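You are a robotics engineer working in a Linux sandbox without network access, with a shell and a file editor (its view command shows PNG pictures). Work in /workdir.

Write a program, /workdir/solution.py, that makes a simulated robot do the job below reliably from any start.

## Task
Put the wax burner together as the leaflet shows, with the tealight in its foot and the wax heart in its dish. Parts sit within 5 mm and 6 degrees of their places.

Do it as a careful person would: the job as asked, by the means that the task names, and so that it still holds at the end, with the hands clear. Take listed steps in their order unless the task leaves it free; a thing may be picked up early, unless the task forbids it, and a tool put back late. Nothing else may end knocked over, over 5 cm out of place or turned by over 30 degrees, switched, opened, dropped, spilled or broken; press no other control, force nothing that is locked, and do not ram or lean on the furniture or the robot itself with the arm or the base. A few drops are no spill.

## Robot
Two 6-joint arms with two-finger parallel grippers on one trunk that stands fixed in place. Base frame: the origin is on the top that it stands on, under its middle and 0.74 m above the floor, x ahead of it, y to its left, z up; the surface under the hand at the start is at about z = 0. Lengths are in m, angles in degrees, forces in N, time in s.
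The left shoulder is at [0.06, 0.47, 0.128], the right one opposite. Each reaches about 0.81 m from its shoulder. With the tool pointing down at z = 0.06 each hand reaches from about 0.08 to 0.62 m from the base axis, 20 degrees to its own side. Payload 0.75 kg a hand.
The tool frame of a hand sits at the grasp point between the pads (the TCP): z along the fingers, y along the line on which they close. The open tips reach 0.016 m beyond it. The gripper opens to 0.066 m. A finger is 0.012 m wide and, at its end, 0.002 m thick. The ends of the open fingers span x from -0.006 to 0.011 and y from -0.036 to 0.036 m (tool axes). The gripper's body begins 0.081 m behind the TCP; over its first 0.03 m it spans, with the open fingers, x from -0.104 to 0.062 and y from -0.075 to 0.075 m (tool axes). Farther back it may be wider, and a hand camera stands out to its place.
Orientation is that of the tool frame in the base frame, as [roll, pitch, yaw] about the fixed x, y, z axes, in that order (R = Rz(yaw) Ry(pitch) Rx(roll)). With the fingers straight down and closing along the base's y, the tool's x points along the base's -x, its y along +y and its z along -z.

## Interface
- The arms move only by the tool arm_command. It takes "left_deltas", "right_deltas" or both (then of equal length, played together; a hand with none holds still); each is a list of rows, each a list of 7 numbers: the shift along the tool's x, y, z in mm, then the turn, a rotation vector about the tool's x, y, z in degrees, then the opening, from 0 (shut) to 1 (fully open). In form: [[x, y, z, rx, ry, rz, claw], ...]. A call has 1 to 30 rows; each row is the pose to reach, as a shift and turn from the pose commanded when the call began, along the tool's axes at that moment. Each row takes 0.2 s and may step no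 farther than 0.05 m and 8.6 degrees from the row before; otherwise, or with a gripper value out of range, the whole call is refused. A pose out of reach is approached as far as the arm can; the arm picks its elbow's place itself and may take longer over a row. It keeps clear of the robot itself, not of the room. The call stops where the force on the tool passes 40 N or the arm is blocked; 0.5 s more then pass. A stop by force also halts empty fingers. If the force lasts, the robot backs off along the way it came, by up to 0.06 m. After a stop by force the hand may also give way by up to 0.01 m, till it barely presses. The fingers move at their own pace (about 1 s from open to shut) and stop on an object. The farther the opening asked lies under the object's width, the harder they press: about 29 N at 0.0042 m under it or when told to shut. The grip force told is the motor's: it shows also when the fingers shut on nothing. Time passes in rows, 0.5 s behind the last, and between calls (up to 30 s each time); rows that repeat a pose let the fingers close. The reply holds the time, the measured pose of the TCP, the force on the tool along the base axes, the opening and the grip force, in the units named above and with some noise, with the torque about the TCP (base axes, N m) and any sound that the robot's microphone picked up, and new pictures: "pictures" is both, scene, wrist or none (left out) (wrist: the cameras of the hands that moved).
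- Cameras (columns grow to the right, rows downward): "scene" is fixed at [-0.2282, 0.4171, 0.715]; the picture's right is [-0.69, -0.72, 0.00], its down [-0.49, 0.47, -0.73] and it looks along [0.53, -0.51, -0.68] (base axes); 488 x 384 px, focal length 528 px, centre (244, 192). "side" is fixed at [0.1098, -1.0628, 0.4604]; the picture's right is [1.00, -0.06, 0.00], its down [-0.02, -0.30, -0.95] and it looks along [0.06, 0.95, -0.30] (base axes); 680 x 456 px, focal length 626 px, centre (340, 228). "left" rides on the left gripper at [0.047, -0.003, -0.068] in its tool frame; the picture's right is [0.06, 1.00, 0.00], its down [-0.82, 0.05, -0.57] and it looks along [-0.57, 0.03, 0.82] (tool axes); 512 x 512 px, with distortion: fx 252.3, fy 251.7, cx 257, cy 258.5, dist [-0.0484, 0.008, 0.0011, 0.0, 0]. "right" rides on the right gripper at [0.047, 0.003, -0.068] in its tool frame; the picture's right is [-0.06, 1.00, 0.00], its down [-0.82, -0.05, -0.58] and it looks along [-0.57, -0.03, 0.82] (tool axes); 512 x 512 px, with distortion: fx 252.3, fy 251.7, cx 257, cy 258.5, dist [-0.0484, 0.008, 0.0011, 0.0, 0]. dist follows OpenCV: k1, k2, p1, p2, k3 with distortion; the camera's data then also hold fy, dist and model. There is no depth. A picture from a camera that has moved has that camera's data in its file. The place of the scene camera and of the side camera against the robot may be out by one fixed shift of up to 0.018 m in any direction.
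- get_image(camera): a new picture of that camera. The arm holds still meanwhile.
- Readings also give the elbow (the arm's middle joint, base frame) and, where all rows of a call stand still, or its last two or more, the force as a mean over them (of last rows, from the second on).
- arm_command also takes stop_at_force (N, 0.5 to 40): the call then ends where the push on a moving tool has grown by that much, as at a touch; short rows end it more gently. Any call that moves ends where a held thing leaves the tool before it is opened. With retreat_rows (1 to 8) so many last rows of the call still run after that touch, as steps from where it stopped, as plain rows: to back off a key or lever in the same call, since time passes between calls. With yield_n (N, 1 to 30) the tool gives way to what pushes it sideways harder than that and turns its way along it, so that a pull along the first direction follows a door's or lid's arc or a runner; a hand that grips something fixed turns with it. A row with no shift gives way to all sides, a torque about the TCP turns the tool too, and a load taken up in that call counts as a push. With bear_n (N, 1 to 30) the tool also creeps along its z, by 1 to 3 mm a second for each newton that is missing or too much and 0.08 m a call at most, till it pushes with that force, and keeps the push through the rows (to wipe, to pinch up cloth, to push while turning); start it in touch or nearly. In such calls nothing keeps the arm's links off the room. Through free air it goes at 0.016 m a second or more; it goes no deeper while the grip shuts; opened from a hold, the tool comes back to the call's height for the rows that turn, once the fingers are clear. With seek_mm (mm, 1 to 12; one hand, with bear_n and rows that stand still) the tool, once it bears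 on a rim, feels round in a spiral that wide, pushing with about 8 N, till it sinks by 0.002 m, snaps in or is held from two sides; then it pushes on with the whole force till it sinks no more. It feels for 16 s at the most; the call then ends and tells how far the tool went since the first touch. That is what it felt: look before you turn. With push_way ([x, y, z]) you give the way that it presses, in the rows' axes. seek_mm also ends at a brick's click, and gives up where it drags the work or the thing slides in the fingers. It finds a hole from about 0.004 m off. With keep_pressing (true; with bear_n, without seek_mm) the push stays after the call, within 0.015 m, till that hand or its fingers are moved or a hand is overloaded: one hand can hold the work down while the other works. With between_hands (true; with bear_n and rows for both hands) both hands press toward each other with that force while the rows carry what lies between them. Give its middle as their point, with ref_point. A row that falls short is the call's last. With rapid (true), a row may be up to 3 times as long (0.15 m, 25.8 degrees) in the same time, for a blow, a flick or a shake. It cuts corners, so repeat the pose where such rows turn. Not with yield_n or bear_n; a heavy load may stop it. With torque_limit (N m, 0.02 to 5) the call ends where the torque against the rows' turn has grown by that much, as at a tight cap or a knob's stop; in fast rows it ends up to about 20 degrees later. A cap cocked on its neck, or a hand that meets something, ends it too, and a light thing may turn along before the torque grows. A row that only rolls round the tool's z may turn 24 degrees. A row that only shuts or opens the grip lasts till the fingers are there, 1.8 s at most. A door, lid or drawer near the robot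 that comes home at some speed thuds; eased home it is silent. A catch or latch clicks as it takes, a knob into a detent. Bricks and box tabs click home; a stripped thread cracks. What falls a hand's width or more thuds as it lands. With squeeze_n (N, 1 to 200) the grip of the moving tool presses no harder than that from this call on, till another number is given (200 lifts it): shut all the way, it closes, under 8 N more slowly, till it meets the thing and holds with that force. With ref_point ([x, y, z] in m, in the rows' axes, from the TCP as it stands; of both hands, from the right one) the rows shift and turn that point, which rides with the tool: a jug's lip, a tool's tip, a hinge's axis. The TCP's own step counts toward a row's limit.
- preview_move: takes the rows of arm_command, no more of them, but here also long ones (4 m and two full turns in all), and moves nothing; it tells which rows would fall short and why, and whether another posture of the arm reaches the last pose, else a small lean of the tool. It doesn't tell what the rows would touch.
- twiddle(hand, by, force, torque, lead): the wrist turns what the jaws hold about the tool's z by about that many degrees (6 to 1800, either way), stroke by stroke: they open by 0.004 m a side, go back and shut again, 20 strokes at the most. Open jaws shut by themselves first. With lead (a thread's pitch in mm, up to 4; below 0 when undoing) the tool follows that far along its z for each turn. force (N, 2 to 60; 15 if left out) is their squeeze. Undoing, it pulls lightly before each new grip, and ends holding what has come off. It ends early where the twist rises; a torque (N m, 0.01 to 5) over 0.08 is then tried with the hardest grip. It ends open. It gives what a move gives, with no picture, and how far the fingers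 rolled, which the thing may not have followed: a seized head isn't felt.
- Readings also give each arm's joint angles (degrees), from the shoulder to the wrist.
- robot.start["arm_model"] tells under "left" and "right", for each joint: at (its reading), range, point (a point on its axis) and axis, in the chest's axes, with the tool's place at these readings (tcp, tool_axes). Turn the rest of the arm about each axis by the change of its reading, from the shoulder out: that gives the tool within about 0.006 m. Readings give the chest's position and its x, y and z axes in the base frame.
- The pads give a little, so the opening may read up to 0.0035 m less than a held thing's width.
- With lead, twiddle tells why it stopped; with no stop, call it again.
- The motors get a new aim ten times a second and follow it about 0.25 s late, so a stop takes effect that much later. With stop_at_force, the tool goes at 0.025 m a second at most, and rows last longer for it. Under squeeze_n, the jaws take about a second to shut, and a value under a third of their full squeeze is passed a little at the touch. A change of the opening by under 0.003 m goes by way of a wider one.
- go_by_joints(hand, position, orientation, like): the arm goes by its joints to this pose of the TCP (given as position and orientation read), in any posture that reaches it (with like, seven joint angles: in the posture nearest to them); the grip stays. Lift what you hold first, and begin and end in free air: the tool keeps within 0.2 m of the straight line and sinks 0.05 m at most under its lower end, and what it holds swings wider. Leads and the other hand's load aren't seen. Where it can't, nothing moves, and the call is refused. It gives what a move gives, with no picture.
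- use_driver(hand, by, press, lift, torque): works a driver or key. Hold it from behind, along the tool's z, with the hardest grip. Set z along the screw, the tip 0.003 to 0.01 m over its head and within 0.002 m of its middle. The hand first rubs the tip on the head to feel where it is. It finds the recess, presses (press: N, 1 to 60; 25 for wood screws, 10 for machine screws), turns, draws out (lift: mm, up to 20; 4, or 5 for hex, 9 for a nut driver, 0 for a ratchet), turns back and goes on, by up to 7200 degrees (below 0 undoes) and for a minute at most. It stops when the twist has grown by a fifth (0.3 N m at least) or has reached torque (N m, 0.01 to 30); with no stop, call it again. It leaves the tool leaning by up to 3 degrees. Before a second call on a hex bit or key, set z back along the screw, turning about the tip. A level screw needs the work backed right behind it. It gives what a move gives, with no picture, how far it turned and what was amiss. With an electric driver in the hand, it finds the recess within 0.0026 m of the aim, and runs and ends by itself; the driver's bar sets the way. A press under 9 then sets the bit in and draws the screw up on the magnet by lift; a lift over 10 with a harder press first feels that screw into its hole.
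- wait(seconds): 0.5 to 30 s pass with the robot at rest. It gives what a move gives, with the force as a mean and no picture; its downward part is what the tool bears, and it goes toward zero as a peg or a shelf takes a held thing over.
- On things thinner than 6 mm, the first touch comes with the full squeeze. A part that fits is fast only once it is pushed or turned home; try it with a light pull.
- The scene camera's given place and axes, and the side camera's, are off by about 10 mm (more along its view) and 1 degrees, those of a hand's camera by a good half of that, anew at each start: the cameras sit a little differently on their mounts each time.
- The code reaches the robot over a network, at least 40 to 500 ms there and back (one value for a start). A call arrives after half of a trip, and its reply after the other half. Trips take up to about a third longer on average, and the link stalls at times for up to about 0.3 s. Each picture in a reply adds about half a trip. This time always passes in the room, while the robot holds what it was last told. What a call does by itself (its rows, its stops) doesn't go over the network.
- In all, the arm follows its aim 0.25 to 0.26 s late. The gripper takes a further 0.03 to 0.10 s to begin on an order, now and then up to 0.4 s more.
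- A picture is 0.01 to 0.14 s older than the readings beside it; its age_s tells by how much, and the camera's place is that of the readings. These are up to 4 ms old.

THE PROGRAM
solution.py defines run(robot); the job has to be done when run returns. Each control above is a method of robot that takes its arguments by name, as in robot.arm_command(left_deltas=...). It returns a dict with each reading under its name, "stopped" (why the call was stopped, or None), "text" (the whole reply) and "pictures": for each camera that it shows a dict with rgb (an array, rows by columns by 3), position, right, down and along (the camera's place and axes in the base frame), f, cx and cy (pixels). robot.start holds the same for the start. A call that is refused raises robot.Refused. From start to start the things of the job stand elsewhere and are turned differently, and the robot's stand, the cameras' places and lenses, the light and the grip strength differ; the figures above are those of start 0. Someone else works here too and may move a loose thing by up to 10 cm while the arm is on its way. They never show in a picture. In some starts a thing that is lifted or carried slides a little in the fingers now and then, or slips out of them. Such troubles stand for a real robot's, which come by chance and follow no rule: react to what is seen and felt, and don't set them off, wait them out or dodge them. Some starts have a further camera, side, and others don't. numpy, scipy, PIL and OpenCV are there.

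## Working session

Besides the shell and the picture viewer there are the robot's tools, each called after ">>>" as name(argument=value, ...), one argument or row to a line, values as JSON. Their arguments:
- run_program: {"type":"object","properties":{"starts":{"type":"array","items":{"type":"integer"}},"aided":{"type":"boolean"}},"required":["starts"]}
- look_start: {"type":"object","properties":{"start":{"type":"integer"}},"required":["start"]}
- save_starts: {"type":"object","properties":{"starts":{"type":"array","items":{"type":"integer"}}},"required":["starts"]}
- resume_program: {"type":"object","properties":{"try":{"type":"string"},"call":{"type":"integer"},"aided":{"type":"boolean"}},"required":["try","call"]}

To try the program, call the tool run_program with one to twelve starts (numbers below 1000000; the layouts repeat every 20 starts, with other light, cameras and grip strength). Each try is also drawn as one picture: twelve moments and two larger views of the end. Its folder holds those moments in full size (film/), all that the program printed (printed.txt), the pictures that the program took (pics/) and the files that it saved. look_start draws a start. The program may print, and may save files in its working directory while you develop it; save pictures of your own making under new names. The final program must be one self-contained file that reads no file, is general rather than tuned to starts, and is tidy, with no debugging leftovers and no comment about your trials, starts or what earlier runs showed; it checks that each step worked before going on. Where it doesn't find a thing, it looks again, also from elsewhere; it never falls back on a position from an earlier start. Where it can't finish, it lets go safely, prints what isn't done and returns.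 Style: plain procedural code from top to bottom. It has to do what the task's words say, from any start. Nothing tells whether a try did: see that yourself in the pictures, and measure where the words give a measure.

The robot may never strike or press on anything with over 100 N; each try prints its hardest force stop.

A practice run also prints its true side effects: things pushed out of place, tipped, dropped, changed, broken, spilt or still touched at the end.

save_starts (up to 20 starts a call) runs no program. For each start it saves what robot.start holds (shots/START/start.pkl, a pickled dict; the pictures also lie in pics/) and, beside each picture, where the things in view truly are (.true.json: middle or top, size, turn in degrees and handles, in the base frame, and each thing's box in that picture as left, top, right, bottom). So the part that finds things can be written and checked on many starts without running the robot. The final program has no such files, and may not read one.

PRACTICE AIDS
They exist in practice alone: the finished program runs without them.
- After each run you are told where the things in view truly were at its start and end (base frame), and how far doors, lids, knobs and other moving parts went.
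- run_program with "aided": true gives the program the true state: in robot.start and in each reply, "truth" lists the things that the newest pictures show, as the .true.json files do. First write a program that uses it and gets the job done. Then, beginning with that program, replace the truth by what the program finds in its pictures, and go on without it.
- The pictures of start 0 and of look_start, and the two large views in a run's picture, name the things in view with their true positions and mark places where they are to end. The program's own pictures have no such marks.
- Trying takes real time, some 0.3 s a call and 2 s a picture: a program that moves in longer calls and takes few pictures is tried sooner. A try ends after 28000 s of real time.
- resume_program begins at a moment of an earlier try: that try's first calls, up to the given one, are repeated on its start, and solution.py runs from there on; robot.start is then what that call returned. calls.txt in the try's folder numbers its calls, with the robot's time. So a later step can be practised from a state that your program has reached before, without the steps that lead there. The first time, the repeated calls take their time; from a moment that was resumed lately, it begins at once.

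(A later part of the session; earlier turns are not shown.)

```bash
cd /workdir && cat src/20_vision.py
```

```text
# ---------------------------------------------------------------- pictures

def project(view, points):
    fx, fy, cx, cy, k1, k2, p1, p2 = view["lens"]
    local = apply(inv(view["camera"]), points)
    depth = np.maximum(local[..., 2], 1e-4)
    x, y = np.clip(local[..., 0] / depth, -3, 3), np.clip(local[..., 1] / depth, -3, 3)
    square = x * x + y * y
    radial = 1 + k1 * square + k2 * square ** 2
    return np.stack([fx * (x * radial + 2 * p1 * x * y + p2 * (square + 2 * x * x)) + cx,
                     fy * (y * radial + 2 * p2 * x * y + p1 * (square + 2 * y * y)) + cy], -1)


def colours_at(view, pixels):
    """Colours at a two-dimensional array of pixels."""
    return cv2.remap(view["image"], pixels.astype(np.float32), None, cv2.INTER_CUBIC,
                     borderMode=cv2.BORDER_REPLICATE).clip(0)


def in_sight(view, pixels):
    rows, columns = view["clear"].shape
    index = np.clip(np.round(pixels).astype(int), 0, [columns - 1, rows - 1])
    return view["clear"][index[..., 1], index[..., 0]]


def tone(colours):
    """Brightness, and the logarithms of red and of blue over green."""
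    logs = np.log(colours + 4)
    return colours.mean(-1), logs[..., 0] - logs[..., 1], logs[..., 2] - logs[..., 1]


def is_foot(light, red, blue):
    return (light > 60) & ((red > 0.08) | (light > 230)) & (red < 0.42) & (np.abs(blue) < 0.14)


def is_mat(light, red, blue):
    return (light > 35) & (np.abs(red) < 0.15) & (blue > -0.09) & (blue < 0.2)


def is_board_rim(light, red, blue):
    return (light > 70) & (red > -0.02) & (red < 0.25) & (blue < -0.09) & (blue > -0.45)


def is_wood(light, red, blue):
    return (light > 20) & (red > 0.15) & (blue < -0.1) & (blue > -0.6) & (red + blue > -0.12)


def is_brass(light, red, blue):
    return (light > 20) & (red > -0.02) & (blue < -0.33) & (red + blue < -0.2)


def is_dish(light, red, blue):
    return (light > 20) & (red < -0.12) & (blue < -0.09) & (red + blue < -0.29)


def is_heart(light, red, blue):
    return (light > 25) & (red > 0.3) & (blue > 0.11)


def is_tealight(light, red, blue):
    return (light > 70) & (red > -0.02) & (red < 0.16) & (blue > -0.2) & ((blue < -0.025) | (light > 235))


def find_edges(view, pixels, normals, reach, rule):
    """Along each normal, the strongest edge whose inner and outer tones pass the rule."""
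    steps = np.arange(-reach - 2.5, reach + 2.51, 0.5)
    lines = pixels[:, None] + normals[:, None] * steps[:, None]
    across = (normals[:, ::-1] * [1, -1])[:, None]
    colours = sum(colours_at(view, lines + side * across) for side in (-0.8, 0, 0.8)) / 3
    slope = length(colours[:, 6:-2] - colours[:, 2:-6])
    before, here, after, steps = slope[:, :-2], slope[:, 1:-1], slope[:, 2:], steps[5:-5]
    peaks = (here >= before) & (here > after) & (here > 8) & rule(tone(colours[:, 1:-9]), tone(colours[:, 9:-1]))
    score = peaks * here * (1 - 0.5 * (steps / reach) ** 2)
    best = np.arange(len(pixels)), score.argmax(1)
    bend = np.maximum(2 * here[best] - before[best] - after[best], 1e-6)
    hits = pixels + normals * (steps[best[1]] + 0.25 * (after[best] - before[best]) / bend)[:, None]
    return hits, (score[best] > 0) & in_sight(view, hits)


def match_outline(view, outline, pose, reach):
    """Pairs outline points with edges: the points, their edges, their normals and the number in sight."""
    pairs, tried = [(np.zeros((0, 3)), np.zeros((0, 2)), np.zeros((0, 2)))], 0
    for points, outward, along, rule in outline(apply(inv(pose), view["camera"][:3, 3])):
        pixels, out, ahead = (project(view, apply(pose, points + 1e-4 * d)) for d in (0, outward, along))
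        normals = unit((ahead - pixels)[:, ::-1] * [1, -1])
        normals *= np.sign((normals * (out - pixels)).sum(1))[:, None]
        seen = in_sight(view, pixels)
        if seen.any():
            hits, found = find_edges(view, pixels[seen], normals[seen], reach, rule)
            pairs.append((points[seen][found], hits[found], normals[seen][found]))
            tried += seen.sum()
    return [np.vstack(column) for column in zip(*pairs)] + [tried]


def fit_pose(outline, guess, doubt, views, reaches=(8, 5, 3, 2)):
    """Fits an outline to the edges in the views, starting from a guess with that covariance.

    Gives the pose, its covariance, and for each view the number and share of matched points.
    """
    pose, prior = guess, np.linalg.inv(doubt)
    for reach in reaches:
        matches = [match_outline(view, outline, pose, reach) for view in views]
        for scale in np.array([1, 0.6, 0.4, 0.25, 0.2]) * reach:
            weight, pull, counts = prior.copy(), prior @ step_between(pose, guess), []
            for view, (points, hits, normals, _) in zip(views, matches):
                placed = apply(pose, points)
                pixels = project(view, placed)
                misses = ((hits - pixels) * normals).sum(1)
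                slope = np.stack([((project(view, placed + 1e-5 * axis) - pixels) * normals).sum(1) / 1e-5
                                  for axis in np.eye(3)], 1)
                slope = np.c_[slope, np.cross(placed - pose[:3, 3], slope)]
                trust = 1 / (1 + (misses / scale) ** 2) / max(0.6, scale) ** 2
                weight += slope.T @ (slope * trust[:, None])
                pull += slope.T @ (misses * trust)
                counts.append((np.abs(misses) < 1).sum())
            pose = nudged(pose, np.linalg.solve(weight, pull))
    counts = np.array(counts)
    return pose, np.linalg.inv(weight), counts, counts / np.maximum([m[3] for m in matches], 1)


def top_view(view, height, low, high, cell):
    """The picture laid on a level plane: its points, their colours, and which are in sight."""
    x, y = np.meshgrid(np.arange(low[0], high[0], cell), np.arange(low[1], high[1], cell), indexing="ij")
    points = np.stack([x, y, np.full_like(x, height)], -1)
    pixels = project(view, points)
    return points, colours_at(view, pixels), in_sight(view, pixels)


# ---------------------------------------------------------------- outlines
# An outline gives, for the eye's place in the thing's frame, a list of edges:
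# points, outward directions, directions along the edge, and a rule for the tones.

def circle(middle, radius, count):
    angles = np.arange(count) * 2 * np.pi / count
    outward = np.c_[np.cos(angles), np.sin(angles), np.zeros(count)]
    return middle + radius * outward, outward, np.cross(UP, outward)


def arc(middle, radius, count, eye, low, high):
    """That part of a circle whose outward direction faces the eye by between low and high."""
    points, outward, along = circle(middle, radius, count)
    facing = (unit(eye - points) * outward).sum(1)
    chosen = (facing > low) & (facing < high)
    return points[chosen], outward[chosen], along[chosen]


def segment(start, end, outward, count):
    points = np.linspace(start, end, count + 2)[1:-1]
    return points, np.tile(outward, (count, 1)), np.tile(unit(points[1] - points[0]), (count, 1))


def border_of(colour):
    return lambda inner, outer: colour(*inner) & ~colour(*outer)


def silhouette(eye, lower, upper, rule, sides=4):
    """Silhouette of the solid between two closed level curves."""
    (bottom, outward, along), top = lower, upper[0]
    wall = unit(np.cross(along, top - bottom))
    facing = ((eye - top) * wall).sum(1) > 0
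    edges = []
    for points, face in ((top, UP), (bottom, -UP)):
        chosen = facing != ((eye - points[0]) @ face > 0)
        edges.append((points[chosen], wall[chosen] + face, along[chosen], rule))
    for index in np.flatnonzero(facing != np.roll(facing, 1)) if sides else ():
        edges.append((*segment(bottom[index], top[index], outward[index], sides), rule))
    return edges


def board_outline(eye):
    edges = [(*circle(holder + UP * HOLDER_TOP, HOLDER_RADIUS, 16),
              lambda inner, outer: (inner[0] > 1.1 * outer[0]) & (inner[2] > -0.2) & is_mat(*outer))
             for holder in HOLDERS]
    for outward in np.array([[1, 0, 0], [-1, 0, 0], [0, 1, 0], [0, -1, 0]]):
        half = np.cross(UP, outward) * np.r_[MAT_HALF - 0.012, 0]
        count = int(length(half) / 0.004)
        middle = outward * np.r_[MAT_HALF, 0] + UP * MAT_TOP
        edges.append((*segment(middle - half, middle + half, outward, count),
                      lambda inner, outer: is_mat(*inner) & is_board_rim(*outer)))
        middle = outward * np.r_[BOARD_HALF, 0] + UP * BOARD_TOP
        if (middle - eye) @ outward > 0:
            edges.append((*segment(middle - half, middle + half, outward, count),
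                          lambda inner, outer: is_board_rim(*inner) & (outer[1] < inner[1] - 0.06)))
    return edges


def foot_outline(eye):
    top = UP * HEIGHT["foot"]
    edges = [(*arc(top, RADIUS["foot"] - 0.0002, 120, eye, -1, -0.02),
              lambda inner, outer: is_foot(*inner) & is_mat(*outer) & (inner[0] > outer[0])),
             (*arc(top, RADIUS["foot"], 120, eye, 0.15, 1),
              lambda inner, outer: is_foot(*inner) & is_foot(*outer) & (inner[0] > outer[0]))]
    for hole in HOLES:
        edges.append((*arc(top + hole, 0.0062, 20, eye, -0.1, 1),
                      lambda inner, outer: is_foot(*outer) & (inner[0] < 0.8 * outer[0]) & (inner[2] > -0.2)))
    return edges


def kit_outline(eye):
    """The board with the foot in its middle."""
    lift = UP * BOARD_TOP
    return board_outline(eye) + [(points + lift, *rest) for points, *rest in foot_outline(eye - lift)]


def tealight_outline(eye):
    top = circle(UP * HEIGHT["tealight"], RADIUS["tealight"] - 0.0004, 60)
    return [(*top, lambda inner, outer: is_tealight(*inner) & (~is_tealight(*outer) | (inner[0] > 1.2 * outer[0])))]


def leg_outline(eye):
    def brass(inner, outer):
        return (inner[1] > 0) & (inner[2] < -0.16) & (inner[2] < outer[2] - 0.14) & (outer[2] > -0.4)

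    bottom, shoulder, root, neck, tip = (circle(UP * z, radius, count) for z, radius, count in (
        (0.0003, 0.0049, 28), (0.086, 0.0049, 28), (0.089, PIN_RADIUS, 16), (0.093, PIN_RADIUS, 16), (0.096, 0.0013, 16)))
    return (silhouette(eye, bottom, shoulder, brass, 36) + silhouette(eye, root, neck, brass, 3)[2:]
            + silhouette(eye, neck, tip, brass)[:1] + silhouette(eye, neck, tip, brass, 3)[2:])


def ring_outline(eye):
    def hollow(inner, outer):
        return is_wood(*outer) & ((inner[0] < 0.75 * outer[0]) | ~is_wood(*inner))

    top = UP * HEIGHT["ring"]
    edges = silhouette(eye, circle(0 * UP, RADIUS["ring"], 100), circle(top, RADIUS["ring"], 100), border_of(is_wood), 0)
    edges.append((*circle(top, RING_INSIDE, 60), hollow))
    return edges + [(*circle(top + hole, 0.004, 14), hollow) for hole in HOLES]


def dish_outline(eye):
    return silhouette(eye, circle(UP * 0.011, 0.04, 100), circle(UP * 0.028, 0.042, 100), border_of(is_dish)) + [
        (*arc(UP * 0.029, 0.0422, 100, eye, 0.45, 1), lambda inner, outer: is_dish(*inner) & (inner[0] > 1.1 * outer[0])),
        (*arc(UP * 0.029, 0.0384, 100, eye, 0, 1), lambda inner, outer: is_dish(*inner) & (inner[0] < 0.9 * outer[0]))]


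def heart_outline(eye):
    corners = np.c_[np.vstack([HALF_HEART, HALF_HEART[-2::-1] * [1, -1]]), np.zeros(2 * len(HALF_HEART) - 1)]
    sides = [segment(a, b, unit(np.cross(b - a, UP)), 3) for a, b in zip(corners, corners[1:])]
    points, outward, along = (np.vstack(column) for column in zip(*sides))
    return silhouette(eye, (points, outward, along), (points + UP * HEIGHT["heart"],), border_of(is_heart))


OUTLINE = {"foot": foot_outline, "tealight": tealight_outline, "leg": leg_outline,
           "ring": ring_outline, "dish": dish_outline, "heart": heart_outline}
COLOUR = {"foot": is_foot, "tealight": is_tealight, "leg": is_brass,
          "ring": is_wood, "dish": is_dish, "heart": is_heart}


def finger_corners(side, opening):
    """A finger's silhouette, from its back over its end to its inner face, in the tool frame."""
    corners = np.array([[13.81, 13.21, -10], [8.65, 1.61, 16], [8.65, 0, 16], [-1.29, 0, 16], [-14.37, 3.66, -20]])
    return (corners / 1000 + [0, opening / 2, 0]) * [1, side, 1]


def finger_edges(opening):
    edges = []
    for side in (1, -1):
        back, end, near, far, inside = finger_corners(side, opening)
        for edge in (segment(back, end, UP, 16), segment(near, far, [0, -side, 0], 6),
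                     segment(far, inside, [0, -side, 0], 16)):
            edges.append((*edge, lambda inner, outer: (inner[0] < 90) & (outer[0] > inner[0] + 20)))
    return edges


# ---------------------------------------------------------------- where the hands are

def clear_of_fingers(hand, shape):
    """Mask of the picture without its border and the hand's own fingers."""
    own = {"camera": arms[hand]["mount"], "lens": arms[hand]["lens"]}
    hidden = np.ones(shape, np.uint8)
    hidden[1:-1, 1:-1] = 0
    for side in (1, -1):
        back, end, near, far, inside = finger_corners(side, opening_of(hand))
        root = end + 1.7 * (back - end)
        border = project(own, [root + [0, side * 0.1, 0], root, end, near, far, inside, far + 2.2 * (inside - far)])
        border = np.vstack([border, [border[-1, 0], 2 * shape[0]], [border[0, 0], 2 * shape[0]]])
        cv2.fillPoly(hidden, [np.round(border).astype(np.int32)], 1)
    return cv2.dilate(hidden, np.ones((7, 7), np.uint8)) == 0


def look(hand, landmarks=board_outline):
    """A new view from the hand's camera, placed in the kit frame."""
    arm = arms[hand]
    image = world["robot"].get_image(camera=hand)["pictures"][hand]["rgb"] * arm["gains"]
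    world["calls"] = world.get("calls", 0) + 1  #DBG
    view = {"image": image, "lens": arm["lens"], "camera": tool_pose(hand) @ arm["mount"],
            "clear": clear_of_fingers(hand, image.shape[:2])}
    view["id"] = world["calls"]  #DBG
    cv2.imwrite("v%03d.png" % view["id"], np.dstack([(image / arm["gains"])[..., ::-1].round(), 254 + view["clear"]]).astype(np.uint8))  #DBG
    view.update(hand=hand, gains=arm["gains"].copy())  #DBG
    if arm["located"]:
        correct_arm(hand, view, landmarks, (6, 3, 2))
    keep("view", (view, arm))  #DBG
    return view


def correct_arm(hand, view, landmarks, reaches):
    """Updates the arm's errors from where the view shows the kit (a Kalman filter)."""
    arm = arms[hand]
    arm["doubt"][12:, 12:] += spread(0.0002, 0.05)
    tool = tool_pose(hand)
    effect = np.array([step_between(np.eye(4), tool @ inv(true_pose(arm, arm["joints"], arm["errors"] + change)))
                       for change in 1e-5 * np.eye(18)]).T / 1e-5
    before = effect @ arm["doubt"] @ effect.T
    kit, after, counts, shares = fit_pose(landmarks, np.eye(4), before, [view], reaches)
    if counts[0] < 30 or shares[0] < 0.2:
        note("  kit NOT SEEN", hand, counts, shares)  #DBG
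        return 0.0
    gain = arm["doubt"] @ effect.T @ np.linalg.inv(before)
    arm["errors"] += gain @ step_between(np.eye(4), kit)
    arm["doubt"] -= gain @ (before - after) @ gain.T
    arm["errors"] += gain @ step_between(np.eye(4), tool_pose(hand) @ inv(tool) @ kit)
    view["camera"] = tool_pose(hand) @ arm["mount"]
    note("  kit", hand, counts, shares, "tool moved", show(step_between(tool, tool_pose(hand))))  #DBG
    return shares[0]


def find_mount(hand):
    """Finds where the camera sits on the hand from how it sees the open fingers."""
    arm = arms[hand]
    view = look(hand)
    view.update(camera=arm["mount"], clear=np.ones_like(view["clear"]))
    edges = finger_edges(opening_of(hand))
    points, outward = (np.vstack([edge[k] for edge in edges]) for k in (0, 1))
    shifts = np.mgrid[-20:21:1.5, -20:21:1.5, -36:46:3].reshape(3, -1).T / 1000 @ arm["mount"][:3, :3].T
    inner, outer = (np.log(colours_at(view, project(view, points + side * outward + shifts[:, None])).mean(-1) + 10)
                    for side in (-0.0015, 0.0015))
    guess = frame(origin=shifts[np.clip(outer - inner, -0.7, 0.7).sum(1).argmax()])
    fingers, _, _, shares = fit_pose(lambda eye: edges, guess, spread(0.01, 0.4), [view])
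    note("mount", hand, show(guess), show(inv(fingers)), shares)  #DBG
    if shares[0] > 0.6:
        arm["mount"] = inv(fingers) @ arm["mount"]
    return shares[0] > 0.6


def spot_kit(view):
    """Rough pose of the kit in a view placed in the robot's frame, or None."""
    cell, height = 0.004, BOARD_TOP + HEIGHT["foot"]
    points, colours, seen = top_view(view, height, (-0.02, -0.42), (0.58, 0.42), cell)
    _, red, blue = tone(colours)
    tints = np.dstack([(tint - np.median(tint[seen])) * seen for tint in (red, blue)])
    radius = length(np.mgrid[-19:20, -19:20].T) * cell
    pattern = np.dstack([0.2 * (radius < RADIUS["foot"]), -0.35 * (radius < 0.02)])
    score = cv2.matchTemplate(tints.astype(np.float32), pattern.astype(np.float32), cv2.TM_CCOEFF_NORMED)
    row, column = np.unravel_index(score.argmax(), score.shape)
    middle = points[row + 19, column + 19] * [1, 1, 0]
    note("spot kit", score.max().item(), middle * 1000)  #DBG
    if score.max() < 0.55:
        return None
    # The holes are the darkest spots of the foot; the board's front edge faces the robot.
    poses = [shifted(spin(angle), middle) for angle in np.radians(np.arange(-60, 60, 2))]
    spots = np.vstack([np.outer(np.linspace(0.85, 1.15, 7), hole) for hole in HOLES]) + UP * height
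    light = colours_at(view, project(view, np.array([apply(pose, spots) for pose in poses])))
    return poses[light.mean((1, 2)).argmin()]


def balance_colours(hand, view):
    """Sets the camera's colour gains so that the mat around the foot is grey."""
    pixels = project(view, np.array([circle(UP * MAT_TOP, radius, 60)[0] for radius in (0.095, 0.105, 0.115)]))
    colours = colours_at(view, pixels)[in_sight(view, pixels)] + 4
    gains = (np.median(colours[:, 1:2] / colours, axis=0) * [1, 1, 1.02]).astype(np.float32)
    arms[hand]["gains"] = arms[hand]["gains"] * gains
    view["image"] = view["image"] * gains
    note("gains", hand, arms[hand]["gains"])  #DBG


def locate_kit(hand):
    """Looks for the kit from above, from several places if need be, and ties the arm to it."""
    arm = arms[hand]
    for lookout in LOOKOUTS:
        move(hand, lookout_pose(hand, lookout))
        view = look(hand)
        kit = spot_kit(view)
        if kit is None:
            continue
        forget_errors(hand, inv(kit))
        view["camera"] = tool_pose(hand) @ arm["mount"]
        balance_colours(hand, view)
        if correct_arm(hand, view, kit_outline, (14, 14, 10, 8, 5, 3, 2)) > 0.45:
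            arm["located"] = True
            return True
        forget_errors(hand, np.eye(4))
        arm["gains"] = np.ones(3, np.float32)
    return False


def lookout_pose(hand, lookout):
    x, y, z, heading, tilt = lookout
    side = np.sign(arms[hand]["shoulder"][1])
    return arms[hand]["base"] @ pointing(side * heading * DEG, tilt * DEG, [x, side * y, z])
```

```bash
cd /workdir && cat src/30_find.py src/40_plan.py
```

```text
# ---------------------------------------------------------------- finding the parts

def kind_of(name):
    return name.split()[0]


def ground_at(points):
    return BOARD_TOP * (np.abs(points[..., :2]) < BOARD_HALF).all(-1)


def middle_of(name):
    return apply(world["parts"][name], UP * HEIGHT[kind_of(name)] / 2)


def fit_part(kind, guess, views, doubt=spread(0.004, 5), reaches=(14, 8, 5, 3, 2)):
    """A part's pose near a guess, and the share of its outline that the views bear out."""
    pose, _, counts, shares = fit_pose(OUTLINE[kind], guess, doubt, views, reaches)
    return pose, np.mean(shares * np.minimum(counts / 15, 1))


def patches(kind, view):
    """The patches of a kind's colour that a view shows in front of the leaflet, each as its points."""
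    cell, height = 0.002, BOARD_TOP + (RADIUS[kind] if kind == "leg" else 0.8 * HEIGHT[kind])
    points, colours, seen = top_view(view, height, (-0.3, -0.46), (LEAFLET_EDGE + 0.02, 0.46), cell)
    light, red, blue = tone(colours)
    mask = (COLOUR[kind](light, red, blue) & seen & (light > 105 * (kind == "tealight"))).astype(np.uint8)
    width = {"leg": 3, "ring": 5}.get(kind, 7)
    mask = cv2.morphologyEx(cv2.medianBlur(mask, 3), cv2.MORPH_OPEN, np.ones((width, width), np.uint8))
    _, labels, stats, _ = cv2.connectedComponentsWithStats(mask)
    area = 2 * RADIUS[kind] * max(HEIGHT[kind], 1.5 * RADIUS[kind])
    misfit = np.abs(np.log(stats[1:, 4] * cell ** 2 / area))
    return [points[labels == index + 1] for index in np.argsort(misfit)[:6] if misfit[index] < 1.3]


def guesses(kind, patch):
    """The ways in which a part could lie to make this patch."""
    middle = patch.mean(0) * [1, 1, 0]
    middle = middle + UP * ground_at(middle)
    if kind != "leg":
        turns = {"heart": range(0, 360, 45), "ring": range(0, 120, 12), "foot": range(-60, 60, 15)}.get(kind, [0])
        return [shifted(spin(turn * DEG), middle) for turn in turns]
    way = np.linalg.svd(patch - patch.mean(0), full_matrices=False)[2][0]
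    poses = []
    for along in (way, -way):
        end = middle + along * ((patch - middle) @ along).min()
        poses.append(frame(origin=end + along * RADIUS[kind]))
        poses.append(frame(rot(np.cross(UP, along) * np.pi / 2), end + UP * RADIUS[kind]))
    return poses


def spot(name, view):
    """The pose that best explains a patch of the part's colour, and how well; other parts are left out."""
    kind = kind_of(name)
    others = [middle_of(other) for other in world["parts"] if other != name and kind_of(other) == kind]
    doubt = spread(np.array([0.015, 0.015, 0.002 + 0.15 * RADIUS[kind]]), np.array([10, 10, 20]))
    fits = [fit_part(kind, guess, [view], doubt, (12, 7, 4, 2)) for patch in patches(kind, view)
            for guess in guesses(kind, patch)]
    fits = [fit for fit in fits if all(length(apply(fit[0], UP * HEIGHT[kind] / 2) - m) > 0.02 for m in others)]
    return max(fits, key=lambda fit: fit[1], default=(None, 0.0))


# ---------------------------------------------------------------- room to move
# Hands and loads are sets of balls (x, y, z, radius); what stands about is a set of
# upright cylinders (x, y, top, radius).

def hand_balls(opening):
    fingers = [[x, side * (opening / 2 + y), z, margin] for side in (1, -1)
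               for z, front, back, thickness, margin in FINGER_SECTIONS for x in (front, back) for y in (0, thickness)]
    rail = [[x, y, -0.1, 0.03] for x in (-0.02, 0.02) for y in (-0.056, -0.028, 0, 0.028, 0.056)]
    bracket = [[x, y, -0.1, 0.03] for x in (-0.055, -0.088) for y in (-0.015, 0.015)]
    return np.array(fingers + rail + bracket + [[0.05, 0, -0.075, 0.03], [0, 0, -0.15, 0.06], [0, 0, -0.2, 0.06]])


def part_balls(kind):
    if kind == "leg":
        return np.array([[0, 0, z, RADIUS[kind]] for z in np.linspace(0.005, 0.091, 12)])
    points = np.vstack([circle(UP * z, share * RADIUS[kind], 16)[0] for z in (0, HEIGHT[kind]) for share in (0.6, 1)])
    return np.c_[points, np.zeros(len(points))]


def carried(pose, balls):
    return np.c_[apply(pose, balls[:, :3]), balls[:, 3]]


def obstacles(*left_out):
    things = [[*apply(arms["left"]["base"], [x, 0, top]), radius] for x, top, radius in POST]
    things += [[*holder[:2], HOLDER_TOP, HOLDER_RADIUS] for holder in HOLDERS]
    things += [[*rest[:2], REST_TOP, REST_RADIUS] for rest in RESTS]
    for name, pose in world["parts"].items():
        kind = kind_of(name)
        if name in left_out:
            continue
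        if kind in ("ring", "dish"):
            radius = 0.011 if kind == "ring" else 0.002
            points = circle(UP * HEIGHT[kind], RADIUS[kind] - radius, 36)[0]
        else:
            radius = RADIUS[kind]
            points = np.linspace(0 * UP, UP * HEIGHT[kind], 10 if kind == "leg" else 2)
        things += [[x, y, z + radius * np.sin(tilt_of(pose)), radius] for x, y, z in apply(pose, points)]
    return np.array(things)


def clearance(balls, things, other_hand=None):
    """The least gap between the balls and the table, the leaflet, the things and the other hand."""
    x, y, z, radius = balls.T
    aside = np.hypot(x[:, None] - things[:, 0], y[:, None] - things[:, 1]) - things[:, 3]
    gaps = [np.maximum(aside, z[:, None] - things[:, 2]).min(1), z - ground_at(balls),
            np.max([(LEAFLET_EDGE - x) * np.cos(LEAFLET_LEAN) + z * np.sin(LEAFLET_LEAN), abs(y) - 0.29, z - 0.27], 0)]
    if other_hand is not None:
        gaps.append((length(balls[:, None, :3] - other_hand[:, :3]) - other_hand[:, 3]).min(1) - 0.015)
    return (np.min(gaps, 0) - radius).min()


def other(hand):
    return HANDS[1 - HANDS.index(hand)]


def balls_of(hand):
    return carried(tool_pose(hand), hand_balls(opening_of(hand)))


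def strain(hand, joints):
    """How awkward a posture is; infinite if it is out of reach or leans back to the wall."""
    _, shoulder, elbow, roll, pitch, twist = joints / DEG
    lean = rot(UP * joints[0]) @ rot([0, joints[1] - 11 * DEG, 0]) @ [0.3, 0, 0]
    back = apply(arms[hand]["base"], arms[hand]["shoulder"] + lean)
    if not (-112 < shoulder < -14 and 28 < elbow < 150 and abs(roll) < 100 and 18 < pitch < 120
            and abs(twist) < 160 and abs(back[1]) < WALL):
        return np.inf
    return ((max(0, 55 - elbow) / 20) ** 2 + (max(0, -85 - shoulder) / 20) ** 2 + (roll / 60) ** 2
            + (max(0, abs(pitch - 72) - 32) / 15) ** 2 + (twist / 130) ** 2)


def within_reach(hand, pose):
    """The pose, drawn toward or away from the shoulder as far as the arm needs."""
    outward = unit((pose[:3, 3] - shoulder_of(hand)) * [1, 1, 0])
    poses = (shifted(pose, outward * step) for step in sorted(np.arange(-0.15, 0.15, 0.01), key=abs))
    return next((p for p in poses if strain(hand, joints_for(hand, p)) < np.inf), pose)


def travel(hand, goal, load=np.zeros((0, 4))):
    """Goes up, across and down to the goal, as low as leaves the hand and its load good room."""
    start, things, neighbour = tool_pose(hand), obstacles(), balls_of(other(hand))
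    balls, routes = np.vstack([hand_balls(opening_of(hand)), load]), []
    for height in np.arange(min(start[2, 3], goal[2, 3]), 0.3, 0.015):
        ends = [within_reach(hand, shifted(pose, UP * max(0, height - pose[2, 3]))) for pose in (start, goal)]
        way = way_through(hand, joints_for(hand, ends[0]), ends[1:], 0.015)
        poses = [true_pose(arms[hand], joints, arms[hand]["errors"]) for joints in way]
        if any(strain(hand, joints) == np.inf for joints in way):
            poses = [within_reach(hand, pose) for pose in poses]
            ends[1:1] = poses[2:-2:3]
        routes.append((min(clearance(carried(pose, balls), things, neighbour) for pose in poses), ends))
        if routes[-1][0] > 0.014:
            break
    note(" travel", hand, "height", height * 1000, "gap", max(r[0] for r in routes) * 1000)  #DBG
    stops = max(routes, key=lambda route: round(route[0], 3))[1]
    stops = [stop for stop in stops if min(length(stop[:3, 3] - end[:3, 3]) for end in (start, goal)) > 0.002]
    return move(hand, *stops, goal, speed=0.1 if len(load) else 0.15)


def park(hand):
    parked = lookout_pose(hand, PARKED)
    if length(step_between(tool_pose(hand), parked)[:3]) > 0.03:
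        travel(hand, parked)


def viewpoint(hand, target, elevation, swing, distance):
    """A free tool pose whose camera sees the target from about this elevation, side (degrees) and distance."""
    things, neighbour, balls = obstacles(), balls_of(other(hand)), hand_balls(FULL_OPENING)
    neighbour = np.vstack([neighbour, neighbour - [0, 0, 0.035, 0]])
    away = target - shoulder_of(hand)
    options = []
    for rise, turn, farther in np.mgrid[-30:31:10, -45:46:15, 0:0.21:0.03].reshape(3, -1).T:
        pose = pointing(np.arctan2(away[1], away[0]) + (swing + turn) * DEG, (68 - elevation - rise) * DEG, target)
        sight = rot([0, -22 * DEG, 0]) @ UP * (distance + farther)
        pose = pose @ frame(origin=-sight - arms[hand]["mount"][:3, 3])
        options.append((strain(hand, joints_for(hand, pose)) + (rise / 15) ** 2 + (turn / 30) ** 2 + farther / 0.04, pose))
    for cost, pose in sorted(options, key=lambda option: option[0]):
        if cost < np.inf and clearance(carried(pose, balls), things, neighbour) > 0.016:
            return pose
    return lookout_pose(hand, PARKED)


# ---------------------------------------------------------------- grips

def grips(kind):
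    """Ways to hold a part: the tool's pose in the part's frame, the width held, and a cost."""
    for tilt in np.radians([-30, -15, 0, 10, 20, 30, 40, 50]):
        cost = ((tilt / DEG - 5) / 30) ** 2
        dip = 0.006 * abs(np.sin(tilt))  # a tilted finger reaches lower with its corner
        if kind == "tealight":
            sites = [(0, 0, UP * (0.0115 + dip / 2), 0.038, 0)]
        elif kind == "leg":
            sites = [(0, 0, UP * z, 0.01, extra) for z, extra in ((0.058, 0), (0.074, 0.7))]
        elif kind == "dish":
            sites = [(0, side * DISH_FLARE, [0, side * 0.0392, 0.021], 0.004, 0) for side in (1, -1)]
        elif kind == "ring":
            sites = [(angle + side * np.pi / 2, 0, rot(UP * angle) @ [0.045, 0, z], 0.022, extra)
                     for angle in np.radians(np.arange(0, 120, 15)) for side in (1, -1)
                     for z, extra in ((0.003, 0), (0.0065 + dip, 3))]
        else:
            sites = [((heading + half) * DEG, 0, [x, y, 0.009 + dip / 2], width, 0) for half in (0, 180)
                     for heading, x, y, width in ((0, 0.006, 0, 0.0355), (-48, 0.002, 0.004, 0.032), (48, 0.002, -0.004, 0.032))]
        for heading, lean, place, width, extra in sites:
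            pose = frame(rot([-lean, 0, 0]), place) @ pointing(heading, tilt, 0 * UP) @ frame(origin=-PAD)
            yield pose, width, cost + extra


def open_width(width):
    return min(width + 0.02, FULL_OPENING)


def raised(pose, distance):
    """The tool drawn back from a grip, halfway between along its fingers and straight up."""
    return shifted(pose, unit(UP - pose[:3, 2]) * distance)


def best_turn(hand, kind, pose, grip, balls, things):
    """Of the turns that leave a part looking the same, the one at which the grip is easiest: cost and pose."""
    options = []
    for turn in np.radians(np.arange(0, 360, {"heart": 360, "ring": 120}.get(kind, 15))):
        tool = pose @ spin(turn) @ grip
        options.append((strain(hand, joints_for(hand, tool)), tool, pose @ spin(turn)))
    best = np.inf, None
    for cost, tool, turned in sorted(options, key=lambda option: option[0]):
        if cost < best[0] and strain(hand, joints_for(hand, shifted(tool, UP * 0.04))) < np.inf:
            gap = min(clearance(carried(raised(tool, distance), balls), things) for distance in (0, 0.025, 0.05))
            cost += (max(0, 0.007 - gap) / 0.005) ** 2 if gap > -0.003 else np.inf
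            best = min(best, (cost, turned), key=lambda option: option[0])
    return best


def plan_move(name, targets):
    """The easiest way to take a part to one of the targets, or None."""
    kind, things, best = kind_of(name), obstacles(name), {"cost": np.inf}
    for grip, width, cost in sorted(grips(kind), key=lambda option: option[2]):
        for hand in HANDS:
            if cost < best["cost"]:
                taking, source = best_turn(hand, kind, world["parts"][name], grip, hand_balls(open_width(width)), things)
                for target in targets if cost + taking < best["cost"] else ():
                    putting, turned = best_turn(hand, kind, target, grip, hand_balls(width + 0.008), things)
                    if cost + taking + putting < best["cost"]:
                        best = {"cost": cost + taking + putting, "hand": hand, "grip": grip, "width": width,
                                "source": source, "target": turned}
    if best["cost"] < np.inf: note("PLAN", name, best["hand"], best["cost"], "grip", show(best["grip"]), "take", show(best["source"] @ best["grip"]), "put", show(best["target"] @ best["grip"]))  #DBG
    return best if best["cost"] < np.inf else None
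```

```bash
cd /workdir && cat src/50_job.py; cat dev/build.py; ls src dev
```

```text
# ---------------------------------------------------------------- the job

def seat_of(kind, hole=0):
    """Where a part belongs in the foot's frame, and how deep it sinks into what holds it."""
    leg = HEIGHT["foot"] - HOLE_DEPTH
    ring = leg + HEIGHT["leg"] - PIN_LENGTH
    dish = ring + HEIGHT["ring"] - DISH_STEP
    height, depth = {"tealight": (HEIGHT["foot"] - RECESS_DEPTH, RECESS_DEPTH), "leg": (leg, HOLE_DEPTH),
                     "ring": (ring, PIN_LENGTH), "dish": (dish, DISH_STEP),
                     "heart": (dish + DISH_FLOOR, HEIGHT["dish"] - DISH_FLOOR)}[kind]
    return frame(origin=UP * height + HOLES[hole] * (kind == "leg")), depth


def nearer_hand(point):
    return min(HANDS, key=lambda hand: length(point - shoulder_of(hand)))


def get_ready():
    """Calibrates both hands against the kit and notes where the parts lie."""
    for hand in HANDS:
        set_up_arm(hand)
    for hand in HANDS:
        move(hand, shifted(tool_pose(hand), UP * max(0.0, 0.19 - tool_pose(hand)[2, 3])), lookout_pose(hand, PARKED))
        take_command(hand)
        find_mount(hand)
    views = []
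    for hand in HANDS:
        if not locate_kit(hand):
            return False
        for lookout in LOOKOUTS[4:0:-1]:
            move(hand, lookout_pose(hand, lookout))
            views.append(look(hand, kit_outline))
        move(hand, lookout_pose(hand, PARKED))
    world["parts"]["foot"] = frame(origin=UP * BOARD_TOP)
    for index, holder in enumerate(HOLDERS):
        world["parts"]["leg %d" % (index + 1)] = frame(origin=holder + UP * 0.01)
    for name in ("ring", "dish", "heart", "tealight"):
        pose, score = max((spot(name, view) for view in views), key=lambda fit: fit[1])
        note("spotted", name, score, pose is not None and show(pose))  #DBG
        if score > 0.5:
            world["parts"][name] = pose
    return True


def inspect(name):
    """Looks closely from two sides at where a part is thought to be; True if it is there."""
    kind, target = kind_of(name), middle_of(name)
    hand, views = nearer_hand(target), []
    park(other(hand))
    set_opening(hand, FULL_OPENING)
    for elevation, swing in ((50, 25), (50, -25)) if kind == "leg" else ((55, 25), (78, -20)):
        travel(hand, viewpoint(hand, target, elevation, swing, 0.17))
        views.append(look(hand))
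    pose, score = fit_part(kind, world["parts"][name], views, spread(0.008, 10))
    note("INSPECT", name, show(pose), score)  #DBG
    keep("fit", (name, "inspect", pose, score, views))  #DBG
    if score > 0.5:
        world["parts"][name] = pose
    return score > 0.5


def pick_up(name, plan):
    """Takes hold of a part and lifts it clear; False if it was gone or is not held."""
    kind, hand, grip, pose = kind_of(name), plan["hand"], plan["grip"], plan["source"]
    park(other(hand))
    travel(hand, raised(pose @ grip, 0.065 if kind == "leg" else 0.045))
    set_opening(hand, open_width(plan["width"]))
    for distance in (0.02, 0, 0, 0):
        view = look(hand)
        pose, score = fit_part(kind, pose, [view], spread(np.array([0.002, 0.002, 0.0005]), 0.7), (8, 4, 2))
        note("  approach", show(pose), score)  #DBG
        keep("fit", (name, "approach", pose, score, [view]))  #DBG
        miss = apply(inv(pose @ grip), tool_pose(hand)[:3, 3])
        if score < 0.3 or length(miss / [0.002, 0.002, 0.0015]) < 1:
            break
        move(hand, raised(pose @ grip, max(distance, 0.012)), raised(pose @ grip, distance), speed=0.04)
    if score >= 0.3:
        set_opening(hand, 0, SQUEEZE)
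    if score < 0.3 or abs(opening_of(hand) - plan["width"]) > 0.006:
        set_opening(hand, open_width(plan["width"]))
        move(hand, raised(tool_pose(hand), 0.06), speed=0.06)
        return False
    del world["parts"][name]
    plan["held"] = shifted(inv(grip), [-miss[0], 0, -miss[2]])
    peek(name, plan)  #DBG
    move(hand, shifted(tool_pose(hand), UP * 0.035), speed=0.04)
    peek(name, plan)  #DBG
    return True
def peek(name, plan):  #DBG
    view = look(plan["hand"]); guess = tool_pose(plan["hand"]) @ plan["held"]  #DBG
    pose, score = fit_part(kind_of(name), guess, [view])  #DBG
    note("  peek", show(pose), "slid", show(step_between(guess, pose)), score); keep("fit", (name, "peek", pose, score, [view]))  #DBG


def watch(name, plan):
    """Measures the foot and the held part with both cameras; gives the part's pose, or None."""
    views = [look(hand) for hand in HANDS]
    level = spread(np.array([0.004, 0.004, 1e-5]), np.array([0.01, 0.01, 4]))
    foot, score = fit_part("foot", world["parts"]["foot"], views, level)
    keep("fit", ("foot", "watch", foot, score, views))  #DBG
    for view in views:
        seen, _ = fit_part("foot", foot, [view], spread(0.001, 0.1), (3, 2))
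        view["camera"] = foot @ inv(seen) @ view["camera"]
    tool = tool_pose(plan["hand"])
    pose, held_score = fit_part(kind_of(name), tool @ plan["held"], views)
    note("  WATCH foot", show(foot), score, name, "to seat", show(step_between(foot @ plan["seat"], pose)), held_score, "slid", show(step_between(tool @ plan["held"], pose)))  #DBG
    keep("fit", (name, "watch", pose, held_score, views))  #DBG
    world["parts"]["foot"], plan["held"] = foot, inv(tool) @ pose
    return pose


def put_in(name, plan):
    """Lowers the held part into its seat, tries again where it lands on the rim, and lets go."""
    kind, hand = kind_of(name), plan["hand"]
    depth = seat_of(kind)[1]
    plan["seat"] = inv(world["parts"]["foot"]) @ plan["target"]
    travel(hand, shifted(plan["target"], UP * (depth + 0.018)) @ inv(plan["held"]), carried(plan["held"], part_balls(kind)))
    set_opening(other(hand), FULL_OPENING)
    travel(other(hand), viewpoint(other(hand), plan["target"][:3, 3] * [1, 1, 0.7] + UP * 0.015, 30, 0, 0.2))
    watch(name, plan)
    bias = np.zeros(3)
    for _ in range(8):
        target = world["parts"]["foot"] @ plan["seat"]
        goal = shifted(target, -bias) @ inv(plan["held"])
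        move(hand, shifted(goal, UP * (depth + 0.008)), speed=0.04)
        move(hand, shifted(goal, UP * min(depth - 0.008, 0.004)), speed=0.02, touching=True)
        pose = watch(name, plan)
        miss = step_between(world["parts"]["foot"] @ plan["seat"], pose)
        if miss[2] + RADIUS[kind] * length(miss[3:5]) < depth - 0.002:
            break
        bias[:2] += 0.5 * miss[:2]
        move(hand, shifted(tool_pose(hand), UP * 0.008), speed=0.04)
    for force in (5, 12):
        press(hand, pose[:3, 3], force)
        pose = watch(name, plan)
    set_opening(hand, plan["width"] + 0.008)
    move(hand, raised(tool_pose(hand), 0.06), speed=0.05)
    set_opening(hand, FULL_OPENING)
    views = [look(side) for side in HANDS]
    world["parts"][name], score = fit_part(kind, pose, views)
    note("PLACED", name, show(step_between(world["parts"]["foot"] @ plan["seat"], world["parts"][name])), score)  #DBG
    keep("fit", (name, "placed", world["parts"][name], score, views))  #DBG


def run(robot):
    world.update(robot=robot, reply=robot.start, parts={})
    if not resumed(): get_ready()
    for name, hole in (("tealight", 0), ("leg 1", 2), ("leg 2", 0), ("leg 3", 1), ("ring", 0), ("dish", 0), ("heart", 0)):
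        if name in world.setdefault("done", []): continue
        checkpoint(name); world["done"].append(name)
        if not inspect(name):
            break
        plan = plan_move(name, [world["parts"]["foot"] @ seat_of(kind_of(name), hole)[0]])
        if plan is None or not pick_up(name, plan):
            break
        put_in(name, plan)
    for hand in HANDS:
        park(hand)
def checkpoint(name):  #DBG
    note("CHECKPOINT", name, world["reply"]["clock"]); keep("checkpoint", (name, arms, world))  #DBG
def resumed():  #DBG
    if "STATE" in globals():  #DBG
        a, w = pickle.loads(bytes.fromhex(STATE)); arms.update(a); world.update(w); return True  #DBG
import sys,glob
final='--final' in sys.argv
exp=[a for a in sys.argv[1:] if a.endswith('.py')]
s=''.join(open(f).read() for f in sorted(glob.glob('/workdir/src/*.py')))
open('/workdir/dev/core.py','w').write(s)
if final: s=''.join(l for l in s.splitlines(True) if not l.rstrip().endswith('#DBG'))
if '--from' in sys.argv:  # --from run call
    sys.path.insert(0,'/workdir/dev'); from ld import *
    d,call=sys.argv[sys.argv.index('--from')+1:][:2]
    t=[t for c,n,t in load(d) if n=='checkpoint' and c==int(call)][0]
    s+='\nSTATE=%r\n'%pickle.dumps((t[1],t[2])).hex()
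for e in exp: s+='\n\n'+open(e).read()
open('/workdir/solution.py','w').write(s.rstrip()+'\n')
compile(s,'solution.py','exec')
dev:
ba.py
build.py
chroma.py
core.py
crop.py
exp1.py
exp2.py
exp3.py
exp4.py
exp5.py
exp6.py
exp7.py
exp8.py
fing.py
fits.py
kin0.py
kinfit.py
kinfit2.py
lag.py
ld.py
lib0.py
m1.py
m2.py
mont.py
mv.py
ov.py
pl.py
plot.py
sp.py
tile.py
truth.py
vis0.py

src:
10_base.py
20_vision.py
30_find.py
40_plan.py
50_job.py
```

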